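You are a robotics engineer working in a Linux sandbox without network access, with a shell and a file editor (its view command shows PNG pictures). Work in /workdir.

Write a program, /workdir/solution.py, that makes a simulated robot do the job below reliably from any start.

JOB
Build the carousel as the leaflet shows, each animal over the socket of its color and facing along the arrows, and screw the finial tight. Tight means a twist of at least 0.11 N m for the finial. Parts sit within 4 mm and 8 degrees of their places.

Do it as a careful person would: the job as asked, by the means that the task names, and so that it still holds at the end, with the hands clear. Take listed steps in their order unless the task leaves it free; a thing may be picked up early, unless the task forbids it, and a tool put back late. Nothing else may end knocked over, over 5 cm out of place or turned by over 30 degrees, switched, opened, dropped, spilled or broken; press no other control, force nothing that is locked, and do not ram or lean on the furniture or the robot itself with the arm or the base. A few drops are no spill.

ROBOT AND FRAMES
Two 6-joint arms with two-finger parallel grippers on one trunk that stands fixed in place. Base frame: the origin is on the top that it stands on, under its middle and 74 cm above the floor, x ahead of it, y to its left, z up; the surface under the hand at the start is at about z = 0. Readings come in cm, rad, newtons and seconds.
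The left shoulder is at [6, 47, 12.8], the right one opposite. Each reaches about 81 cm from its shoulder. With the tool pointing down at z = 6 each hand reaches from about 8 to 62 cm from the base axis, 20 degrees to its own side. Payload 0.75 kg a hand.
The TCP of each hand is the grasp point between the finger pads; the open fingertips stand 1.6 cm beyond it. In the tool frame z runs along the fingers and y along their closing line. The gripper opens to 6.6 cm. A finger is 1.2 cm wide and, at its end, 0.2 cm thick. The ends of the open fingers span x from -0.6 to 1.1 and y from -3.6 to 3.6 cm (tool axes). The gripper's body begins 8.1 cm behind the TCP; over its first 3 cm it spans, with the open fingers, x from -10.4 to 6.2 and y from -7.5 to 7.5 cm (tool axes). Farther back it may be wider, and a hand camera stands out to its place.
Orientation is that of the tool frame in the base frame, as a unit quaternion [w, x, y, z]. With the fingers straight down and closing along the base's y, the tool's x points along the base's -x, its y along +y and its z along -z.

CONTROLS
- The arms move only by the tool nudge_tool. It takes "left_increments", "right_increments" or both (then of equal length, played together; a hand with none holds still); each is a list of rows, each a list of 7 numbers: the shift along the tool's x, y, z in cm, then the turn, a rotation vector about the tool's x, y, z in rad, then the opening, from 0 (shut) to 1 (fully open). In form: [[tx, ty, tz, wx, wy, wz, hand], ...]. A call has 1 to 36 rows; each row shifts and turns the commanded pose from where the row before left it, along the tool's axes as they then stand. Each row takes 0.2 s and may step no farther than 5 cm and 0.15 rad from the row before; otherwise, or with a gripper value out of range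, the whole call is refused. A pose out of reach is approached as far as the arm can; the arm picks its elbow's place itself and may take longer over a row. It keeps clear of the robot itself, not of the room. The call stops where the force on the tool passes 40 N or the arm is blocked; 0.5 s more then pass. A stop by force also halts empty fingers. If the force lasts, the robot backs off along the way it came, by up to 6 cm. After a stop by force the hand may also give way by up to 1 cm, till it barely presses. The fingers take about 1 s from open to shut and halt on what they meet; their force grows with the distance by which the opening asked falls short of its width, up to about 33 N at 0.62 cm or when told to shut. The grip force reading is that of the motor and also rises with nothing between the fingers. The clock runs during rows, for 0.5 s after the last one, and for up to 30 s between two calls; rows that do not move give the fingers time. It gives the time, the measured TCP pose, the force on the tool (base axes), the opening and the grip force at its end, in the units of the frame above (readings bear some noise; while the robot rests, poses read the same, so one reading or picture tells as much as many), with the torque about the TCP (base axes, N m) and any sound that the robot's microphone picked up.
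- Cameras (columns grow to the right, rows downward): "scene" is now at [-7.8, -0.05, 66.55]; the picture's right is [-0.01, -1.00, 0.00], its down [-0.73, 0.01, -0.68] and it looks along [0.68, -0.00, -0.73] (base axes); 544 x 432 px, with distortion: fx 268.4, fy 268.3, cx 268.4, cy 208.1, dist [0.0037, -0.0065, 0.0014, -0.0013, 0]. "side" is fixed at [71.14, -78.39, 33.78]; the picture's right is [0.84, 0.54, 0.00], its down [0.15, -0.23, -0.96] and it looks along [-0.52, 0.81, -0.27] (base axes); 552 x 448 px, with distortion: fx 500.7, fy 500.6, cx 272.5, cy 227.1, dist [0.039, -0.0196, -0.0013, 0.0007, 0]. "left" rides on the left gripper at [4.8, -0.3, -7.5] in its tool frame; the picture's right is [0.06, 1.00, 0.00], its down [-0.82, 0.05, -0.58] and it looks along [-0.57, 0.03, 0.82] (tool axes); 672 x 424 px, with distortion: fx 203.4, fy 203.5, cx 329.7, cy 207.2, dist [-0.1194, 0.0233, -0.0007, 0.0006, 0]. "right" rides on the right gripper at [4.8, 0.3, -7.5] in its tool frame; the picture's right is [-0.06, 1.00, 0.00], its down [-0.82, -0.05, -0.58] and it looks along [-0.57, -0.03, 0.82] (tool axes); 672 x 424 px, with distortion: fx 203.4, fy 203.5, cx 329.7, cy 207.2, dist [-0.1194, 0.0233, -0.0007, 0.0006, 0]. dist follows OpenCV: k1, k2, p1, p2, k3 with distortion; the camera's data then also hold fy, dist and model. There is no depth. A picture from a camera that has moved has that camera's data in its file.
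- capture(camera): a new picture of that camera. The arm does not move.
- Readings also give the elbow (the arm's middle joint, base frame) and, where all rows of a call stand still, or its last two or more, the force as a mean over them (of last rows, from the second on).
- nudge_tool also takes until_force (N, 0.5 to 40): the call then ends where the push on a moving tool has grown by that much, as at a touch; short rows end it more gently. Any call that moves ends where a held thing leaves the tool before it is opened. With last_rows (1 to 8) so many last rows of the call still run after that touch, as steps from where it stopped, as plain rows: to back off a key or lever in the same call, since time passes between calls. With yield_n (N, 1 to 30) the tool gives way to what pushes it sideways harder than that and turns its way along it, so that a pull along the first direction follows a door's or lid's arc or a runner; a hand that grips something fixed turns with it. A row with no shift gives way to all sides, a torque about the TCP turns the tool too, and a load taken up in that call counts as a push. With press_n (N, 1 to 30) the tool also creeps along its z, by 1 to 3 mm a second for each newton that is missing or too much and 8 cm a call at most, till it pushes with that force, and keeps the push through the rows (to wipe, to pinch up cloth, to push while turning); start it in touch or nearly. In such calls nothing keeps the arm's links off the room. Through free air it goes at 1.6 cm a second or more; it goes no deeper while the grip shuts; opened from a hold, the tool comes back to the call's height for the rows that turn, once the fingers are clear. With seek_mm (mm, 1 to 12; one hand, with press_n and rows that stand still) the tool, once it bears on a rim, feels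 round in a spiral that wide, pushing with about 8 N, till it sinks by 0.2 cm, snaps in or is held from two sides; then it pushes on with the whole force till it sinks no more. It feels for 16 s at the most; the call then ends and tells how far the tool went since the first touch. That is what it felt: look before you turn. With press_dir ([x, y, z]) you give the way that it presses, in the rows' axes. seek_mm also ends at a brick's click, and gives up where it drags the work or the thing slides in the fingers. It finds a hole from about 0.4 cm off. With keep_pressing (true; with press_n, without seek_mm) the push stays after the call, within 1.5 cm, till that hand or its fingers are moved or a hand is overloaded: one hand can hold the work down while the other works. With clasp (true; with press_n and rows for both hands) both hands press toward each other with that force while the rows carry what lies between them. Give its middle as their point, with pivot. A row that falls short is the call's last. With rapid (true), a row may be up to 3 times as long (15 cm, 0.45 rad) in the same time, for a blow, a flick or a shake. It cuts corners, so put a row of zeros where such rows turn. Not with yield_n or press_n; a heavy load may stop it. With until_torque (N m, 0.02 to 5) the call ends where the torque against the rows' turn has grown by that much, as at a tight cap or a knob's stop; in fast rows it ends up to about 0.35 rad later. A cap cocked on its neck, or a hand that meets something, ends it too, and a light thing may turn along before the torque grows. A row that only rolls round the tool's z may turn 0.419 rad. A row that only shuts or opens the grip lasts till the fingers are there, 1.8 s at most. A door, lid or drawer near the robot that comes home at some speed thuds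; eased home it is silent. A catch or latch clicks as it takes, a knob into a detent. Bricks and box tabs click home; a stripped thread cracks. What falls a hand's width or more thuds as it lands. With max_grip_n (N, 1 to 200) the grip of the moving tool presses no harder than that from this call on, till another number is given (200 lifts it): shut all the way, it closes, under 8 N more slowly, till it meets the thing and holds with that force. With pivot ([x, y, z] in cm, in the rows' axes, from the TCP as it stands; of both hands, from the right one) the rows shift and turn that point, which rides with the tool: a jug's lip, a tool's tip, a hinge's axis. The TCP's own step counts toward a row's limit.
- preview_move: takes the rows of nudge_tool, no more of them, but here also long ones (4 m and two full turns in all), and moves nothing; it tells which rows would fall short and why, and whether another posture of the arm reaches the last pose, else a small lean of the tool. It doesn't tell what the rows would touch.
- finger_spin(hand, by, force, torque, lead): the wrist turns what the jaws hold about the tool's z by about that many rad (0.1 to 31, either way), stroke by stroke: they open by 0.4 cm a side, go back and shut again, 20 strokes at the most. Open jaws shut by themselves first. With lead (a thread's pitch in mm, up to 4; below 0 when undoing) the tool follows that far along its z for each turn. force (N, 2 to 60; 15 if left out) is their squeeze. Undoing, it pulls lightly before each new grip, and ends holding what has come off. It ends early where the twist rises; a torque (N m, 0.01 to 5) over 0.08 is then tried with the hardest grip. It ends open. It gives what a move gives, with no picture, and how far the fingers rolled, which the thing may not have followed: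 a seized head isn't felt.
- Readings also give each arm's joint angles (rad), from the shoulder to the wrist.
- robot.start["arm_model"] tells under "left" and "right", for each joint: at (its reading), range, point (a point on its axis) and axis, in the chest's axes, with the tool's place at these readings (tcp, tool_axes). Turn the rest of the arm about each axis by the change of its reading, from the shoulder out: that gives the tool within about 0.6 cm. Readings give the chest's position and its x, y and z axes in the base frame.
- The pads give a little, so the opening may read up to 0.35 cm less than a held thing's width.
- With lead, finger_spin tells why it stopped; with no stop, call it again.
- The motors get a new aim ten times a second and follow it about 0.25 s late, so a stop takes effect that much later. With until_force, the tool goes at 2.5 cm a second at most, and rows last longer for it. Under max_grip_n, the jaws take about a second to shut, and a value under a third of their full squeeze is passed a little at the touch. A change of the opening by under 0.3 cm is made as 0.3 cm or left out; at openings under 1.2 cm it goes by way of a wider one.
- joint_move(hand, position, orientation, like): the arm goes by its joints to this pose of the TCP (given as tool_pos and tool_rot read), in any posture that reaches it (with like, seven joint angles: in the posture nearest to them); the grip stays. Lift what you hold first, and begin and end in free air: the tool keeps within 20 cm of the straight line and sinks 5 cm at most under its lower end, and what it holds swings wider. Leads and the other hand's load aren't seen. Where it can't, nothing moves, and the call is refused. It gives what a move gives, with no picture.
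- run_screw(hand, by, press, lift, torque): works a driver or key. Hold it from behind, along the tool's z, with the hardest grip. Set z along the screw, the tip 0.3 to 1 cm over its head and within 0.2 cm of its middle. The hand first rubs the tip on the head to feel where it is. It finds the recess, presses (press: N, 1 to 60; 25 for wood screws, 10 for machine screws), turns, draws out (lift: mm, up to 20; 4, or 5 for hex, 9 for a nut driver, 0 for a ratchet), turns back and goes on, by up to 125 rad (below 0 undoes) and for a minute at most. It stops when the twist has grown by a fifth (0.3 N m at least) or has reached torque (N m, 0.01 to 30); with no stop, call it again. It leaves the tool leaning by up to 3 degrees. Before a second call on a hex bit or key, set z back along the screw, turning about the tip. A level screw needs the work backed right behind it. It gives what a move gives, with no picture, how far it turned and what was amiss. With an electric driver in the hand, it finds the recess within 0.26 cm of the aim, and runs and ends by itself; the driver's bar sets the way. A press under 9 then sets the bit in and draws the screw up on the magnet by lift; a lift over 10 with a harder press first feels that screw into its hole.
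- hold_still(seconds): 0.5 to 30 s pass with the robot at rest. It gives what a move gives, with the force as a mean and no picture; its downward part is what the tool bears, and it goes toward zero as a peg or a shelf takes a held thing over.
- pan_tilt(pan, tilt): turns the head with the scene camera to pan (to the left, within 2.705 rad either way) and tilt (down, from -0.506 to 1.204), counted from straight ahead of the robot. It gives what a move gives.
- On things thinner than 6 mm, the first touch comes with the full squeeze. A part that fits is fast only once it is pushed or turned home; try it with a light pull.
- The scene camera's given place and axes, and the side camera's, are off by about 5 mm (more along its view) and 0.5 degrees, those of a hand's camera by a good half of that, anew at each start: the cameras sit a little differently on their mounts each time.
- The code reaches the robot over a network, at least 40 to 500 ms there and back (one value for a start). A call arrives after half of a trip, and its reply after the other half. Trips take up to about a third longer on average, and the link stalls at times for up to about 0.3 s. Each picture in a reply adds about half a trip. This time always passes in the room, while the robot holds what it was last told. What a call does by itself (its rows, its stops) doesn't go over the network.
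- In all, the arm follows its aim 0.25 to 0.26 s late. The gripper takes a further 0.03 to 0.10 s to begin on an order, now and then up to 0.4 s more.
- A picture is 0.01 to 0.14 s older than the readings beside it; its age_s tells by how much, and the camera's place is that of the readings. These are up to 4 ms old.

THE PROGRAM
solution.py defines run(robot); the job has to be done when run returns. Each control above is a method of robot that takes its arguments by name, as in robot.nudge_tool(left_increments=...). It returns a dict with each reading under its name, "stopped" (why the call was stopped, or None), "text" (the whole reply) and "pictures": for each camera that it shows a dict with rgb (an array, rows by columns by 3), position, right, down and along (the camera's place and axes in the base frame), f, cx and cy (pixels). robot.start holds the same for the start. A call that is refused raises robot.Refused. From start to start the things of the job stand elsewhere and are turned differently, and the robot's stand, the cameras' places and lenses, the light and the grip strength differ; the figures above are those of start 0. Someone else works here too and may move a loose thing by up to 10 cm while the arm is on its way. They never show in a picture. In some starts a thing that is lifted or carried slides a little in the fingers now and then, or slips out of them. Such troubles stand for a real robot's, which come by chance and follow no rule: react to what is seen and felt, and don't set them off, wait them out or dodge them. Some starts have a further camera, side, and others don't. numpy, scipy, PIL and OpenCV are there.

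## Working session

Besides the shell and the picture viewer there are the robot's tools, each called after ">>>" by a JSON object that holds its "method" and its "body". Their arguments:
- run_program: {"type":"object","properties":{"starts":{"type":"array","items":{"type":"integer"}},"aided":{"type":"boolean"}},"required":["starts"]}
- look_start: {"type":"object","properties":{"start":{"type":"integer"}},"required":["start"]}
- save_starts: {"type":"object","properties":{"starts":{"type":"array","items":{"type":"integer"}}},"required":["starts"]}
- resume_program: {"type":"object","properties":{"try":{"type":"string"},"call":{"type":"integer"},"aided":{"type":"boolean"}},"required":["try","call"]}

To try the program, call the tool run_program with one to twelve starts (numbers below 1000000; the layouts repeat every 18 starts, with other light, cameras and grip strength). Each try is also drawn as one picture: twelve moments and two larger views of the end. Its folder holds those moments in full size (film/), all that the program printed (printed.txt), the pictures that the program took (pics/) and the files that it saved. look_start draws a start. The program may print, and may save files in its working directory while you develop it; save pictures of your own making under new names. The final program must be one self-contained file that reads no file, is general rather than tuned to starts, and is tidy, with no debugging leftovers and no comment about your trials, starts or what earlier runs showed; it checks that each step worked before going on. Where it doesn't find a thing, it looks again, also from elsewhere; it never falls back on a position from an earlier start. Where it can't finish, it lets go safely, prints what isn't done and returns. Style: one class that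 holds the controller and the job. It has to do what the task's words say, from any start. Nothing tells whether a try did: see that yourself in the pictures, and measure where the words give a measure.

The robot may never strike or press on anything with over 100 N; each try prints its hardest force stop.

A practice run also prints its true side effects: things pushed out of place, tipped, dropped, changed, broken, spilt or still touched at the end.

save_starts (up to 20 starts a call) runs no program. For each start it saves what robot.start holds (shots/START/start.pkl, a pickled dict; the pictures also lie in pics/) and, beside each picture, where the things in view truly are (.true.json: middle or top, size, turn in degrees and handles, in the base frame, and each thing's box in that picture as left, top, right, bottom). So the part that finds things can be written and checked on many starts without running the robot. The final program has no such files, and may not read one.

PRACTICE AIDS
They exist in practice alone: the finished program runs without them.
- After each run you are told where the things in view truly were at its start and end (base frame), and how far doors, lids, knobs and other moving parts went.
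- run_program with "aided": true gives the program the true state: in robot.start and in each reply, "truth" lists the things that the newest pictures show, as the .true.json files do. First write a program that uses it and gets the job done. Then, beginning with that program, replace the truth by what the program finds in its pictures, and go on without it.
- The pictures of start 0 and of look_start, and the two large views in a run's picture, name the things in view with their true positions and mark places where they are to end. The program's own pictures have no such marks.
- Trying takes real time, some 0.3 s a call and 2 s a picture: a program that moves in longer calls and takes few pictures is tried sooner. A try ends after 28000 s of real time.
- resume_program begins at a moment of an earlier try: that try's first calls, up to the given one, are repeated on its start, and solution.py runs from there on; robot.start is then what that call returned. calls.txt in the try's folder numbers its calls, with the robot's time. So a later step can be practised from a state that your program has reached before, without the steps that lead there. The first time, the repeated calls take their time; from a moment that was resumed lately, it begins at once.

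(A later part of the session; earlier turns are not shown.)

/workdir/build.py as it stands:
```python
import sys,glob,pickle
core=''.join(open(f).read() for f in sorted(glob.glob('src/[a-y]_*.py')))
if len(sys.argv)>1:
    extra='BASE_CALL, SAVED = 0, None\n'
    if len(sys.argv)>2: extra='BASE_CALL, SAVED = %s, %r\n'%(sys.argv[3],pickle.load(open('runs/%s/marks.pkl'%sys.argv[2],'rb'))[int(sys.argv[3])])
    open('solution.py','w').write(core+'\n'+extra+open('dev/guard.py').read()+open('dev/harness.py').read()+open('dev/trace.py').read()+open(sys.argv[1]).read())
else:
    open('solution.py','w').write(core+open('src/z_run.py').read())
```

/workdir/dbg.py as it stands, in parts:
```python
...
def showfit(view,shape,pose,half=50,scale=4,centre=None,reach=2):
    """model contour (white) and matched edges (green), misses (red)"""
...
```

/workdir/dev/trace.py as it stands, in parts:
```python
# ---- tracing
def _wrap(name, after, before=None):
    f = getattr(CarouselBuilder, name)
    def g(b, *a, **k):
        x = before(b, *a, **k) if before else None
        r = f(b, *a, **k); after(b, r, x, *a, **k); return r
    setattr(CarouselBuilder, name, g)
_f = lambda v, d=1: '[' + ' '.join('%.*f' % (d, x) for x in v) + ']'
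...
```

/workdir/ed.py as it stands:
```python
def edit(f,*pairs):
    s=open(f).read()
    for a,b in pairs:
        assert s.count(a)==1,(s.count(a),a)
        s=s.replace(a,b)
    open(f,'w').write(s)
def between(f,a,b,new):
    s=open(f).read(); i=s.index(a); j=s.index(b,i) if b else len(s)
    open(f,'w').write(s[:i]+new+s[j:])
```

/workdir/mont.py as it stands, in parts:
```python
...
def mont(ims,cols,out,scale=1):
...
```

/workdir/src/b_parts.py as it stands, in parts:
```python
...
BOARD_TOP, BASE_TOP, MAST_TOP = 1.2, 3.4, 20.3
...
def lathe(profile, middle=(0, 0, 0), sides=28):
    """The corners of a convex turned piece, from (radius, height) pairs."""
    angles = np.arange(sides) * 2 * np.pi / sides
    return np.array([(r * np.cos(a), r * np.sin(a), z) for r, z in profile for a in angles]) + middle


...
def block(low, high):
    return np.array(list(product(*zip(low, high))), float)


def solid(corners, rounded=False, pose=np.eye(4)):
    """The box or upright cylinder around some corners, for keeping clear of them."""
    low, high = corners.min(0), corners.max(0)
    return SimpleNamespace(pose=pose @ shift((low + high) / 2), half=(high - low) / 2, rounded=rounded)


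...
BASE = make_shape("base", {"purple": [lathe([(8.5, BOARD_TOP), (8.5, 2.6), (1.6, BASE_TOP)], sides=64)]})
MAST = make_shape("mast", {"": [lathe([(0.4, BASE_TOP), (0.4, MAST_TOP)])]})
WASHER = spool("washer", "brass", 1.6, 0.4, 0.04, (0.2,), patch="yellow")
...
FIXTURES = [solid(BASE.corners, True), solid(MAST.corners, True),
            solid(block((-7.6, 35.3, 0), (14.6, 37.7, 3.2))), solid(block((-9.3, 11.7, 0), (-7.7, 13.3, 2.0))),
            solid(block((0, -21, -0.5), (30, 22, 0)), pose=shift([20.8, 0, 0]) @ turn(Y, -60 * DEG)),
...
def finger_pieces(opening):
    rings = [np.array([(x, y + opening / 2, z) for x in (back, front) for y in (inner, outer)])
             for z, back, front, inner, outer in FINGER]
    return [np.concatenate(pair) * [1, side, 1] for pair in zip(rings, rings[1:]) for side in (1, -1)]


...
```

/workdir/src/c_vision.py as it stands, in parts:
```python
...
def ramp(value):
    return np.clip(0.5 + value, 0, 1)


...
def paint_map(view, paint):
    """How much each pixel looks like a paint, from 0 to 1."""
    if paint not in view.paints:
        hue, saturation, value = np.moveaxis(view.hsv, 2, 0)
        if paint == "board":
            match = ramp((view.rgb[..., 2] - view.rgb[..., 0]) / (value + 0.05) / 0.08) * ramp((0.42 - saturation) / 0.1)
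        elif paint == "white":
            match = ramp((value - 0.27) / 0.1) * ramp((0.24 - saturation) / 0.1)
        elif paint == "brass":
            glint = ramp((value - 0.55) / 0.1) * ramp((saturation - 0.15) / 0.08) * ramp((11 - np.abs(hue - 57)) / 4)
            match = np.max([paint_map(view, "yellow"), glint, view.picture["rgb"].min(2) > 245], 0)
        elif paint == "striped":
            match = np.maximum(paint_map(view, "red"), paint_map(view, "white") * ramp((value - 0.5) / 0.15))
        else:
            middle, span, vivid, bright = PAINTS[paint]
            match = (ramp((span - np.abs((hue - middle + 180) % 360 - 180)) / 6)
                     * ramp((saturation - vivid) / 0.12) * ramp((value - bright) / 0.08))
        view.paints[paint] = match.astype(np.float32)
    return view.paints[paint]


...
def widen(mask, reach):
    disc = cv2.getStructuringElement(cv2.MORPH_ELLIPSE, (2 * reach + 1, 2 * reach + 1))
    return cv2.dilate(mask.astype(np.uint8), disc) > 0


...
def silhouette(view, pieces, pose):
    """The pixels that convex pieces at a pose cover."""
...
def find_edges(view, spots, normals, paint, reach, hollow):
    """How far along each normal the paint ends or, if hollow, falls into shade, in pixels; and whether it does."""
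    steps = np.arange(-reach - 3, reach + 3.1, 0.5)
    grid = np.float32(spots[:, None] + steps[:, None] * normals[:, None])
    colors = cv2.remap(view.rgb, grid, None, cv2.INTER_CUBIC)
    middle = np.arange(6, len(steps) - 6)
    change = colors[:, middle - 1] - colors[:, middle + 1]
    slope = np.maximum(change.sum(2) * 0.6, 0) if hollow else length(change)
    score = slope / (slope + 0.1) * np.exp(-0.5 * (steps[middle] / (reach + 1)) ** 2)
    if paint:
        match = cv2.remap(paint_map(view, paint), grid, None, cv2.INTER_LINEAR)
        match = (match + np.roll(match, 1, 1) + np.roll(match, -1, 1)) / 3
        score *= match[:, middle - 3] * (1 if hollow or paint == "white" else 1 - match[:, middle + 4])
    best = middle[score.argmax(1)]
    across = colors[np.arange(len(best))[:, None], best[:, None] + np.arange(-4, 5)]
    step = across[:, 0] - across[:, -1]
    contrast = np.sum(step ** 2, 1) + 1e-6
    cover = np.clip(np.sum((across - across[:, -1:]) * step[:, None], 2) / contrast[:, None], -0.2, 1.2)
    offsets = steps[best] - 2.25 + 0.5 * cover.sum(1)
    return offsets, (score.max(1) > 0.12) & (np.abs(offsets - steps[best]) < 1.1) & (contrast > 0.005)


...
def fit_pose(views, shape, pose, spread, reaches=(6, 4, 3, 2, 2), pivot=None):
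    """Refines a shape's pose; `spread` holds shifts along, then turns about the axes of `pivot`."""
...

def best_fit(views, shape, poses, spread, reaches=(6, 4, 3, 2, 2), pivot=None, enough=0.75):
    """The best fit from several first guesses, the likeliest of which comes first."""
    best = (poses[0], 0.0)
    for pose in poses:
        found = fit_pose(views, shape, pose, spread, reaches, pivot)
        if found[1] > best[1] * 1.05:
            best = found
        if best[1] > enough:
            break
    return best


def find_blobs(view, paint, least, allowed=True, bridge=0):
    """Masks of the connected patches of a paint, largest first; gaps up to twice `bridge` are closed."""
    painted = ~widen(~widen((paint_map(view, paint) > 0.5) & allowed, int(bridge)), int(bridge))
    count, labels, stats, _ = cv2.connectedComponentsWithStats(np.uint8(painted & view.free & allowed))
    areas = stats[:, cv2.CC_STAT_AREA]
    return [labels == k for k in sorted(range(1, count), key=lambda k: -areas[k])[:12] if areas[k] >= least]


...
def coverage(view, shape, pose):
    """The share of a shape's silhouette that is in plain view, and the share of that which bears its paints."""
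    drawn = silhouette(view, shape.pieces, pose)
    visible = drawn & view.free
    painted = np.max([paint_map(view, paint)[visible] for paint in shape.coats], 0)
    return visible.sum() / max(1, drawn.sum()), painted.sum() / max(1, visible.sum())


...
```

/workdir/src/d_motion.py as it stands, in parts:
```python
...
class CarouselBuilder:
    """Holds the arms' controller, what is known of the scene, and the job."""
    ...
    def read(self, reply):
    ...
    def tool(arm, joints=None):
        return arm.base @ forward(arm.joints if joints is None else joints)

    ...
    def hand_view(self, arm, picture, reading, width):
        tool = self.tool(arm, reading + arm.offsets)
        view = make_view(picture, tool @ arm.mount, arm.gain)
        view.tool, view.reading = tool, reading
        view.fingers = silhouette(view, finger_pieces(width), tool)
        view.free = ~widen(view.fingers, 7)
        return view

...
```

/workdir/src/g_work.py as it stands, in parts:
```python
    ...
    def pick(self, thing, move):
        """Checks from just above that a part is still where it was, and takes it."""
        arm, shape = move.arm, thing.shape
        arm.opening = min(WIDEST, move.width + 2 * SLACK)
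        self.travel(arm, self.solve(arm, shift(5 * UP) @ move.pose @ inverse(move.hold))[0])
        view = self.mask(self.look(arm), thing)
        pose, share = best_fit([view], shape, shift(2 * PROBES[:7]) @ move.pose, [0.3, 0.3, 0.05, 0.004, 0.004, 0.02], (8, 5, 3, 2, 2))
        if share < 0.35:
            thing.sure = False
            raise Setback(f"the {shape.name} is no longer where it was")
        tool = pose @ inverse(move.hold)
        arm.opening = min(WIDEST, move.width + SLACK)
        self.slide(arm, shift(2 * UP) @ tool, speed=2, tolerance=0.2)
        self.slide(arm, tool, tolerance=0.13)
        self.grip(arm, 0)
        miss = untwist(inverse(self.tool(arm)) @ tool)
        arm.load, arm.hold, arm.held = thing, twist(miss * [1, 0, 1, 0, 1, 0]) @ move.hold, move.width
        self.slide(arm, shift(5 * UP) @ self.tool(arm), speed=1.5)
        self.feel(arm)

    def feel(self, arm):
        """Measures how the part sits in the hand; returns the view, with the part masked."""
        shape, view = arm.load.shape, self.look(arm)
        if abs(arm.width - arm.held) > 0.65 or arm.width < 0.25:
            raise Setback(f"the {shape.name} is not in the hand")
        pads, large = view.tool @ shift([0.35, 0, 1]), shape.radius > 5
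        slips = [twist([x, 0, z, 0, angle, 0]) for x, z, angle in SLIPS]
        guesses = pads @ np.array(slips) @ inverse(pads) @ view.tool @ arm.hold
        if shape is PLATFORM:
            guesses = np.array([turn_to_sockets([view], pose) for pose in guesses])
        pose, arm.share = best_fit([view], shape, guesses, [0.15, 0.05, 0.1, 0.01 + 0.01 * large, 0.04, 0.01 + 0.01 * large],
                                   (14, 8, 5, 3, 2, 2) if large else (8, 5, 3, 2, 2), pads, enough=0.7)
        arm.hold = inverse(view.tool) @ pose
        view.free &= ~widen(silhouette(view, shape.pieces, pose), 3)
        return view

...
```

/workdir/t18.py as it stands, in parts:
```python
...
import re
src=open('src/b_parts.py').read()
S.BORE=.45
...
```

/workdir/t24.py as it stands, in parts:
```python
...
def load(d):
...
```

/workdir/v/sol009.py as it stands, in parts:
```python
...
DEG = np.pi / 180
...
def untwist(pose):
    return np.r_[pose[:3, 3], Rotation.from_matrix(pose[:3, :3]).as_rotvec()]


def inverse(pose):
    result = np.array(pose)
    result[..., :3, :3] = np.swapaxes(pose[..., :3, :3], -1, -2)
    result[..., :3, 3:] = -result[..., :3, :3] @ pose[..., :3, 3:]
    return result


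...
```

View /workdir/v/a.png

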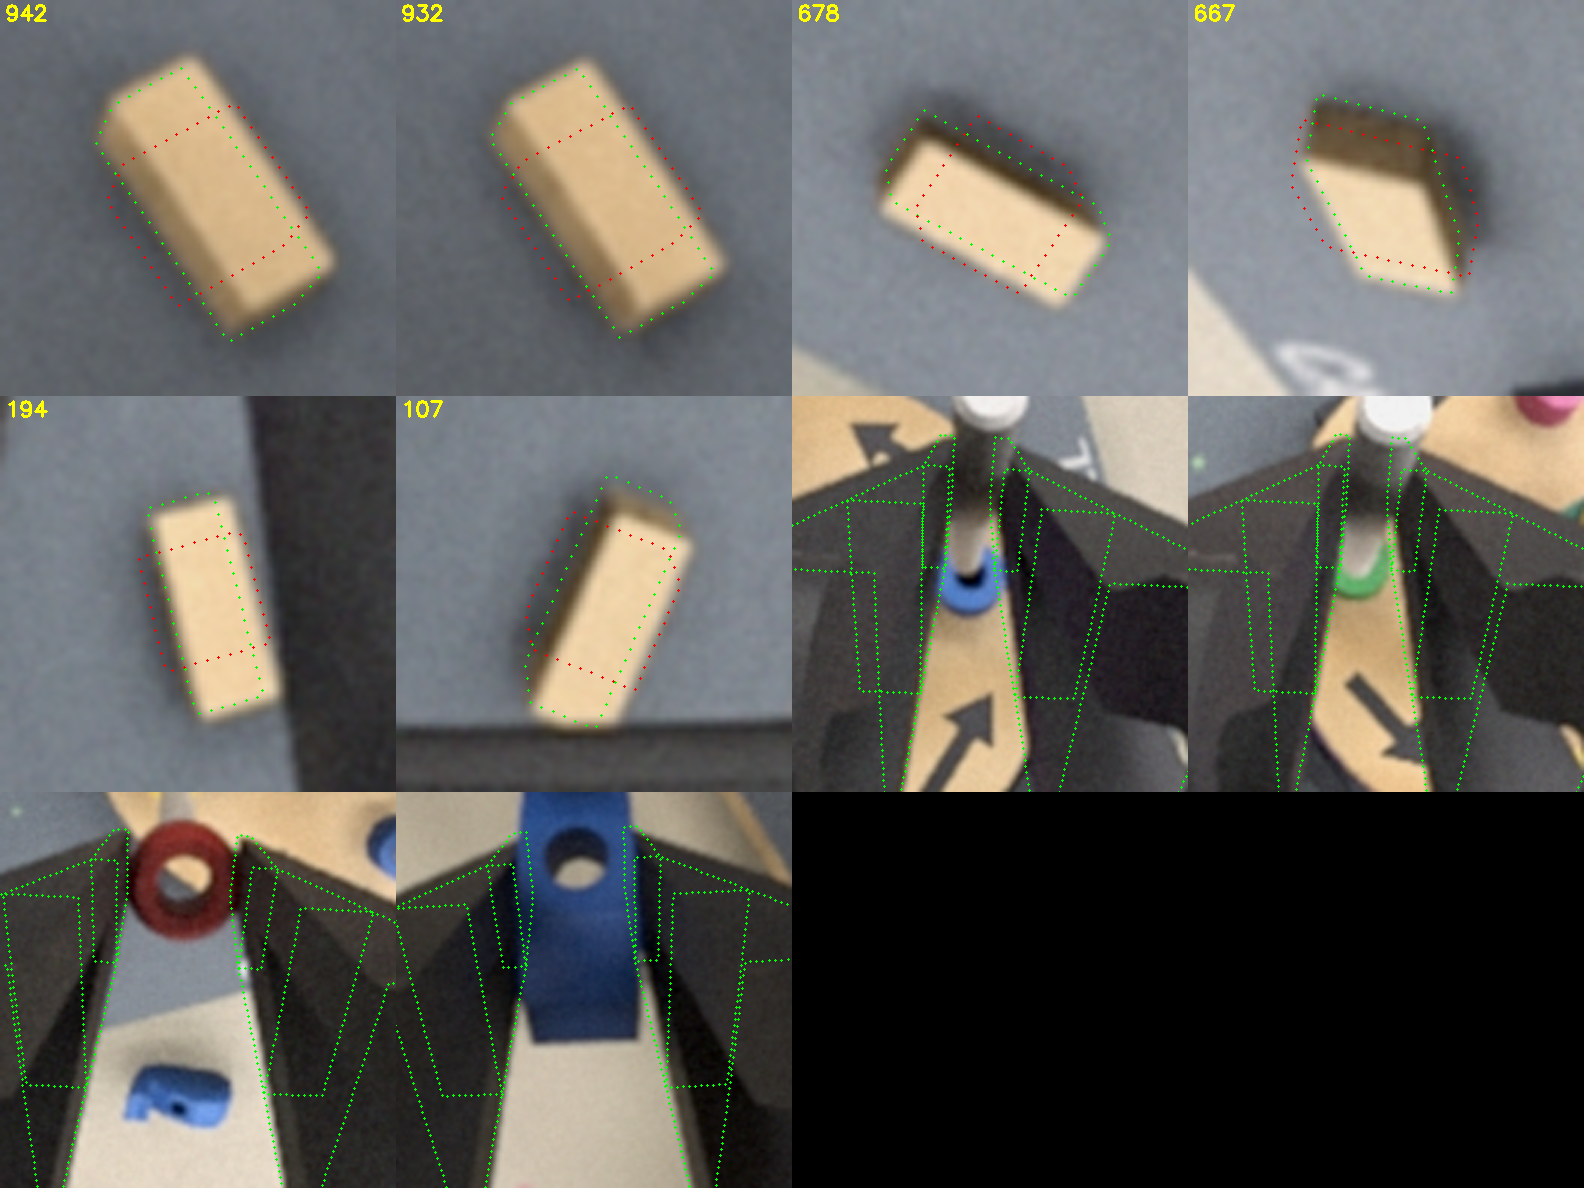

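```bash
cd /workdir && python3 - <<'E'
from ed import *
edit('src/b_parts.py',("solid(block((-9.3, 11.7, 0), (-7.7, 13.3, 2.0)))","solid(block((-9.1, 10.2, 0), (-7.9, 14.8, 2.0)))"))
edit('src/d_motion.py',('''        view.fingers = silhouette(view, finger_pieces(width), tool)
        view.free = ~widen(view.fingers, 7)
''','''        fingers, dark = silhouette(view, finger_pieces(width), tool), (view.hsv[..., 2] < 0.3) & (view.hsv[..., 1] < 0.5)
        view.free = ~widen(~widen(~fingers, 3) | widen(fingers, 6) & dark, 2)
'''))
between('src/c_vision.py','def best_fit(','def find_blobs(','''def best_fit(view, shape, poses, spread, reaches=(6, 4, 3, 2, 2), pivot=None, enough=0.7):
    """The best fit from several guesses, the likeliest first, and its score from 0 to 1."""
    best = (poses[0], 0.0)
    for k, pose in enumerate(poses):
        pose, share = fit_pose([view], shape, pose, spread, reaches, pivot)
        score = share * min(1.0, 1.15 * coverage(view, shape, pose)[1])
        if score > best[1] + 0.08 * (k > 0):
            best = (pose, score)
        if best[1] > enough:
            break
    return best


''')
edit('src/c_vision.py',('''        if paint == "board":''','''        if paint == "steel":
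            match = np.ones(value.shape)
        elif paint == "board":'''),
('''    if paint:
        match = cv2.remap(paint_map(view, paint), grid, None, cv2.INTER_LINEAR)
        match = (match + np.roll(match, 1, 1) + np.roll(match, -1, 1)) / 3
        score *= match[:, middle - 3] * (1 if hollow or paint == "white" else 1 - match[:, middle + 4])
''','''    match = cv2.remap(paint_map(view, paint), grid, None, cv2.INTER_LINEAR)
    match = (match + np.roll(match, 1, 1) + np.roll(match, -1, 1)) / 3
    score *= match[:, middle - 3] * (1 if hollow or paint in ("white", "steel") else 1 - match[:, middle + 4])
'''),
('''ramp((value - 0.27) / 0.1) * ramp((0.24 - saturation) / 0.1)''','''ramp((value - 0.15) / 0.1) * ramp((0.28 - saturation) / 0.1)'''),
('''paint_map(view, "white") * ramp((value - 0.5) / 0.15))''','''ramp((value - 0.5) / 0.15) * ramp((0.16 - saturation) / 0.08))'''))
edit('src/b_parts.py',('{"": [lathe([(0.4, BASE_TOP)','{"steel": [lathe([(0.4, BASE_TOP)'))
s=open('src/g_work.py').read().replace('best_fit([view], ','best_fit(view, ').replace(', pads, enough=0.7)',', pads)'); open('src/g_work.py','w').write(s)
E
python3 build.py dev/e5.py; cat > t29.py <<'E'
# re-run feel on recorded views
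from t24 import *; from dbg import *; from solution import *; import solution as S, time
ims=[]; show_=dict(a.split(':') for a in sys.argv[1:] if ':' in a)
for a in sys.argv[1:]:
    run=a.split(':')[0]; V=load(run); calls=sorted(V); hold=None; line=''
    for i,c in enumerate(calls[:-1]):
        v=V[c]
        if v.by!='feel':
            if hold is not None: print(line)
            hold=None; continue
        a=v.arm; b=v.b; old=next(x for x in V[calls[i+1]].b.arms if x.name==a.name)
        if hold is None: line='%s %-10s'%(run[-2:],a.load.shape.name)
        else: a.hold=hold
        h0=a.hold; b.look=lambda arm:v; free=v.free.copy()
        try: S.CarouselBuilder.feel.__closure__[2].cell_contents(b,a) if 0 else FEEL(b,a)
        except Setback as e: line+=' %d LOST'%c; continue
        hold=a.hold; v.free=free
        line+=' | %d %.2f ry%3.0f d%s'%(c,a.share,untwist(hold@inverse(h0))[4]/DEG,S._f((hold-old.hold)[:3,3]*10))
        if str(c) in show_.get(run,'').split(','):
            im=showfit(v,a.load.shape,v.tool@hold,50,4,(336,195)); cv2.putText(im,str(c),(5,20),0,.7,(0,255,255),2); ims.append(im)
if ims: mont(ims,4,'v/a.png')
E
sed -i 's/^def _wrap(name, after, before=None):/RAW = dict(vars(CarouselBuilder))\n&/' dev/trace.py; sed -i "s/S.CarouselBuilder.feel.__closure__\[2\].cell_contents(b,a) if 0 else FEEL(b,a)/S.RAW['feel'](b,a)/" t29.py; python3 build.py dev/e5.py; python3 t29.py 012_start4:192,197,281,327,60,492 012_start9:226,229,232,260,369,278 | cut -c1-250
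```

```text
t4 washer     | 60 0.65 ry -4 d[-1.6 0.2 3.2] | 62 0.57 ry -2 d[-0.3 0.1 0.6] | 65 0.57 ry  0 d[-0.5 0.1 0.9]
t4 platform   | 91 0.72 ry -0 d[0.0 0.0 0.0] | 94 0.72 ry  0 d[0.0 -0.0 0.0] | 96 0.73 ry -0 d[0.0 -0.0 0.0]
t4 teal drum  | 127 0.85 ry  0 d[0.0 0.0 -0.0] | 130 0.65 ry  1 d[-0.0 -0.0 0.1] | 132 0.74 ry -0 d[0.1 0.0 -0.0]
t4 yellow drum | 166 0.88 ry  1 d[0.0 0.0 -0.0] | 169 0.92 ry -1 d[0.1 -0.0 -0.1] | 171 0.92 ry  0 d[0.0 -0.1 -0.1]
t4 pole       | 192 0.63 ry -0 d[6.8 0.6 6.0] | 194 0.69 ry  0 d[0.2 0.6 0.1] | 197 0.71 ry  0 d[0.7 0.5 0.5] | 214 0.76 ry -1 d[0.1 0.8 0.1] | 216 0.74 ry  0 d[0.4 0.3 0.4] | 250 0.75 ry -1 d[0.2 0.7 0.3] | 253 0.73 ry  0 d[0.1 0.4 0.3]
t4 pole       | 275 0.79 ry  0 d[0.4 -0.4 0.3] | 277 0.88 ry -0 d[-0.1 -0.2 -0.2] | 281 0.79 ry -0 d[-0.1 0.1 -0.2] | 294 0.83 ry  0 d[0.1 0.4 -0.1] | 299 0.85 ry  0 d[0.4 0.5 0.1]
t4 pole       | 323 0.73 ry  1 d[-0.4 -0.4 -0.3] | 325 0.71 ry  0 d[-1.7 -0.8 -1.2] | 327 0.79 ry -1 d[-1.4 -0.4 -1.1] | 344 0.73 ry  0 d[-2.4 -0.2 -1.7] | 346 0.78 ry -0 d[-2.2 0.2 -1.6] | 379 0.73 ry  0 d[-0.4 -0.4 -0.3] | 382 0.82 ry -1 d[-0.4 -0.
t4 pole       | 401 0.86 ry  3 d[0.7 -0.1 0.5] | 404 0.88 ry -1 d[-0.8 -0.5 -0.4] | 406 0.84 ry  0 d[-0.5 -0.6 -0.2]
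t4 short bead | 433 0.57 ry -1 d[-0.1 0.0 0.1] | 436 0.44 ry  1 d[-0.4 0.1 -0.7] | 438 0.37 ry -0 d[-1.2 -0.1 -1.0]
t4 short bead | 471 0.60 ry -2 d[-0.0 -0.0 0.0] | 473 0.47 ry -2 d[-0.1 -0.0 0.1] | 475 0.47 ry -0 d[-0.1 -0.0 0.2] | 490 0.44 ry -0 d[-0.2 -0.1 0.2] | 492 0.44 ry  0 d[-0.2 -0.1 0.3]
t4 long bead  | 519 0.61 ry  0 d[-0.0 0.1 0.0] | 521 0.63 ry  0 d[-0.0 -0.1 0.0] | 527 0.57 ry  0 d[-0.1 0.0 0.1] | 541 0.63 ry  0 d[-0.0 0.0 0.0] | 544 0.58 ry -0 d[-0.1 0.0 0.1] | 591 0.63 ry -0 d[-0.0 0.1 0.0] | 594 0.58 ry -0 d[-0.0 -0.0 0.0]
t4 long bead  | 640 0.82 ry  1 d[0.0 0.0 -0.0] | 643 0.57 ry  1 d[0.1 0.0 -0.0] | 645 0.58 ry -1 d[0.1 0.1 -0.0]
t4 rabbit     | 665 0.67 ry -0 d[0.1 -0.0 -0.2] | 667 0.71 ry -1 d[-0.1 -0.1 0.1]
t4 rabbit     | 683 0.82 ry -0 d[-0.0 0.1 0.1] | 685 0.80 ry  0 d[-0.0 -0.0 0.1] | 688 0.77 ry -0 d[-0.0 0.0 0.1]
t4 duck       | 716 0.87 ry  1 d[0.0 0.0 0.1] | 718 0.89 ry -0 d[-0.0 -0.1 0.0]
t4 duck       | 738 0.77 ry -0 d[-0.0 0.0 -0.2] | 741 0.65 ry  2 d[-1.5 0.1 -2.5] | 743 0.73 ry  0 d[-1.3 0.1 -2.5] | 753 0.66 ry  0 d[-1.4 0.1 -2.5] | 755 0.69 ry -0 d[-1.4 0.1 -2.5] | 800 0.68 ry  0 d[-1.5 0.1 -2.5] | 802 0.67 ry -0 d[-1.6 0.2 -2.7
t4 snail      | 888 0.89 ry  3 d[-0.0 -0.0 0.2] | 890 0.90 ry  1 d[-0.0 -0.0 0.1]
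t4 snail      | 913 0.66 ry  0 d[-0.1 0.0 0.2] | 915 0.45 ry  1 d[-0.3 -0.0 0.7] | 917 0.44 ry  0 d[-0.2 -0.1 0.5]
t4 whale      | 942 0.83 ry -1 d[-0.0 -0.0 0.0] | 945 0.83 ry -1 d[-0.1 -0.1 -0.1] | 947 0.80 ry  1 d[-0.0 -0.1 -0.0]
t4 canopy     | 967 0.75 ry  0 d[-0.0 0.0 -0.0] | 969 0.79 ry  0 d[-0.0 -0.0 -0.1] | 972 0.70 ry -0 d[-0.0 -0.0 -0.1] | 988 0.65 ry -1 d[0.1 0.1 -0.1] | 991 0.69 ry  0 d[-0.0 -0.0 -0.1] | 1032 0.62 ry  7 d[-0.1 0.1 -0.1] | 1035 0.67 ry  0 d[-0.0 0.0 
t9 washer     | 58 0.73 ry -0 d[0.1 0.0 -0.2] | 61 0.79 ry -2 d[0.0 -0.0 -0.1] | 63 0.81 ry -1 d[0.0 -0.0 -0.1] | 73 0.78 ry -0 d[0.0 0.0 -0.0] | 75 0.79 ry -0 d[0.0 -0.0 -0.0]
t9 platform   | 101 0.72 ry  0 d[0.0 0.0 -0.0] | 104 0.71 ry  0 d[0.0 0.0 -0.0] | 106 0.74 ry -0 d[0.0 0.0 -0.0]
t9 teal drum  | 150 0.83 ry  1 d[-0.0 -0.0 0.0] | 153 0.72 ry  5 d[1.7 0.0 3.0] | 155 0.64 ry  4 d[3.3 -0.0 5.4]
t9 yellow drum | 172 0.95 ry  1 d[0.0 0.0 -0.0] | 175 0.90 ry -0 d[0.0 -0.0 -0.1] | 178 0.93 ry  0 d[0.0 -0.0 -0.0]
t9 pole       | 202 0.81 ry  0 d[0.6 -0.5 0.5] | 205 0.93 ry -0 d[-0.2 -0.5 -0.1] | 207 0.89 ry  0 d[-0.2 -0.5 -0.1]
t9 pole       | 226 0.87 ry  1 d[0.2 -0.5 0.2] | 229 0.85 ry -0 d[18.1 0.3 20.3] | 232 0.93 ry  0 d[18.4 0.4 20.4]
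t9 pole       | 256 0.73 ry  1 d[0.3 -0.4 0.2] | 258 0.85 ry -0 d[-0.3 -0.3 -0.1] | 260 0.75 ry  0 d[-0.3 -0.2 -0.2]
t9 pole       | 275 0.71 ry  1 d[0.8 0.1 0.7] | 278 0.71 ry -0 d[0.3 0.3 0.5] | 280 0.78 ry -0 d[0.1 0.6 0.3]
t9 short bead | 323 0.58 ry -1 d[0.0 0.1 -0.1] | 326 0.46 ry  0 d[-0.3 0.1 -0.7] | 328 0.46 ry -0 d[-0.0 -0.0 -1.1]
t9 short bead | 365 0.47 ry -1 d[-0.0 0.0 0.1] | 367 0.41 ry -2 d[0.9 -0.1 0.6] | 369 0.39 ry  0 d[-0.1 0.0 -0.0]
t9 long bead  | 397 0.67 ry  2 d[0.0 0.1 -0.1] | 400 0.65 ry -1 d[-0.0 0.1 -0.1] | 403 0.59 ry  1 d[1.3 -0.0 -2.2]
t9 long bead  | 428 0.59 ry  1 d[0.1 -0.1 -0.1] | 430 0.59 ry -1 d[-0.1 -0.3 -0.1] | 432 0.54 ry  0 d[-0.1 -0.2 0.1] | 448 0.57 ry -0 d[-0.1 -0.2 0.2] | 450 0.54 ry  0 d[-0.1 -0.3 0.3]
t9 rabbit     | 485 0.85 ry -1 d[0.1 -0.0 -0.0] | 487 0.61 ry  0 d[0.0 -0.1 0.1] | 490 0.58 ry  1 d[-0.0 -0.1 -0.0]
t9 duck       | 524 0.82 ry  2 d[-0.0 0.0 0.0] | 527 0.66 ry  0 d[-0.0 -0.1 -0.0] | 531 0.73 ry  0 d[-0.0 -0.1 -0.1] | 546 0.73 ry  0 d[-0.0 -0.1 -0.1] | 549 0.76 ry  0 d[-0.0 -0.1 -0.2]
```

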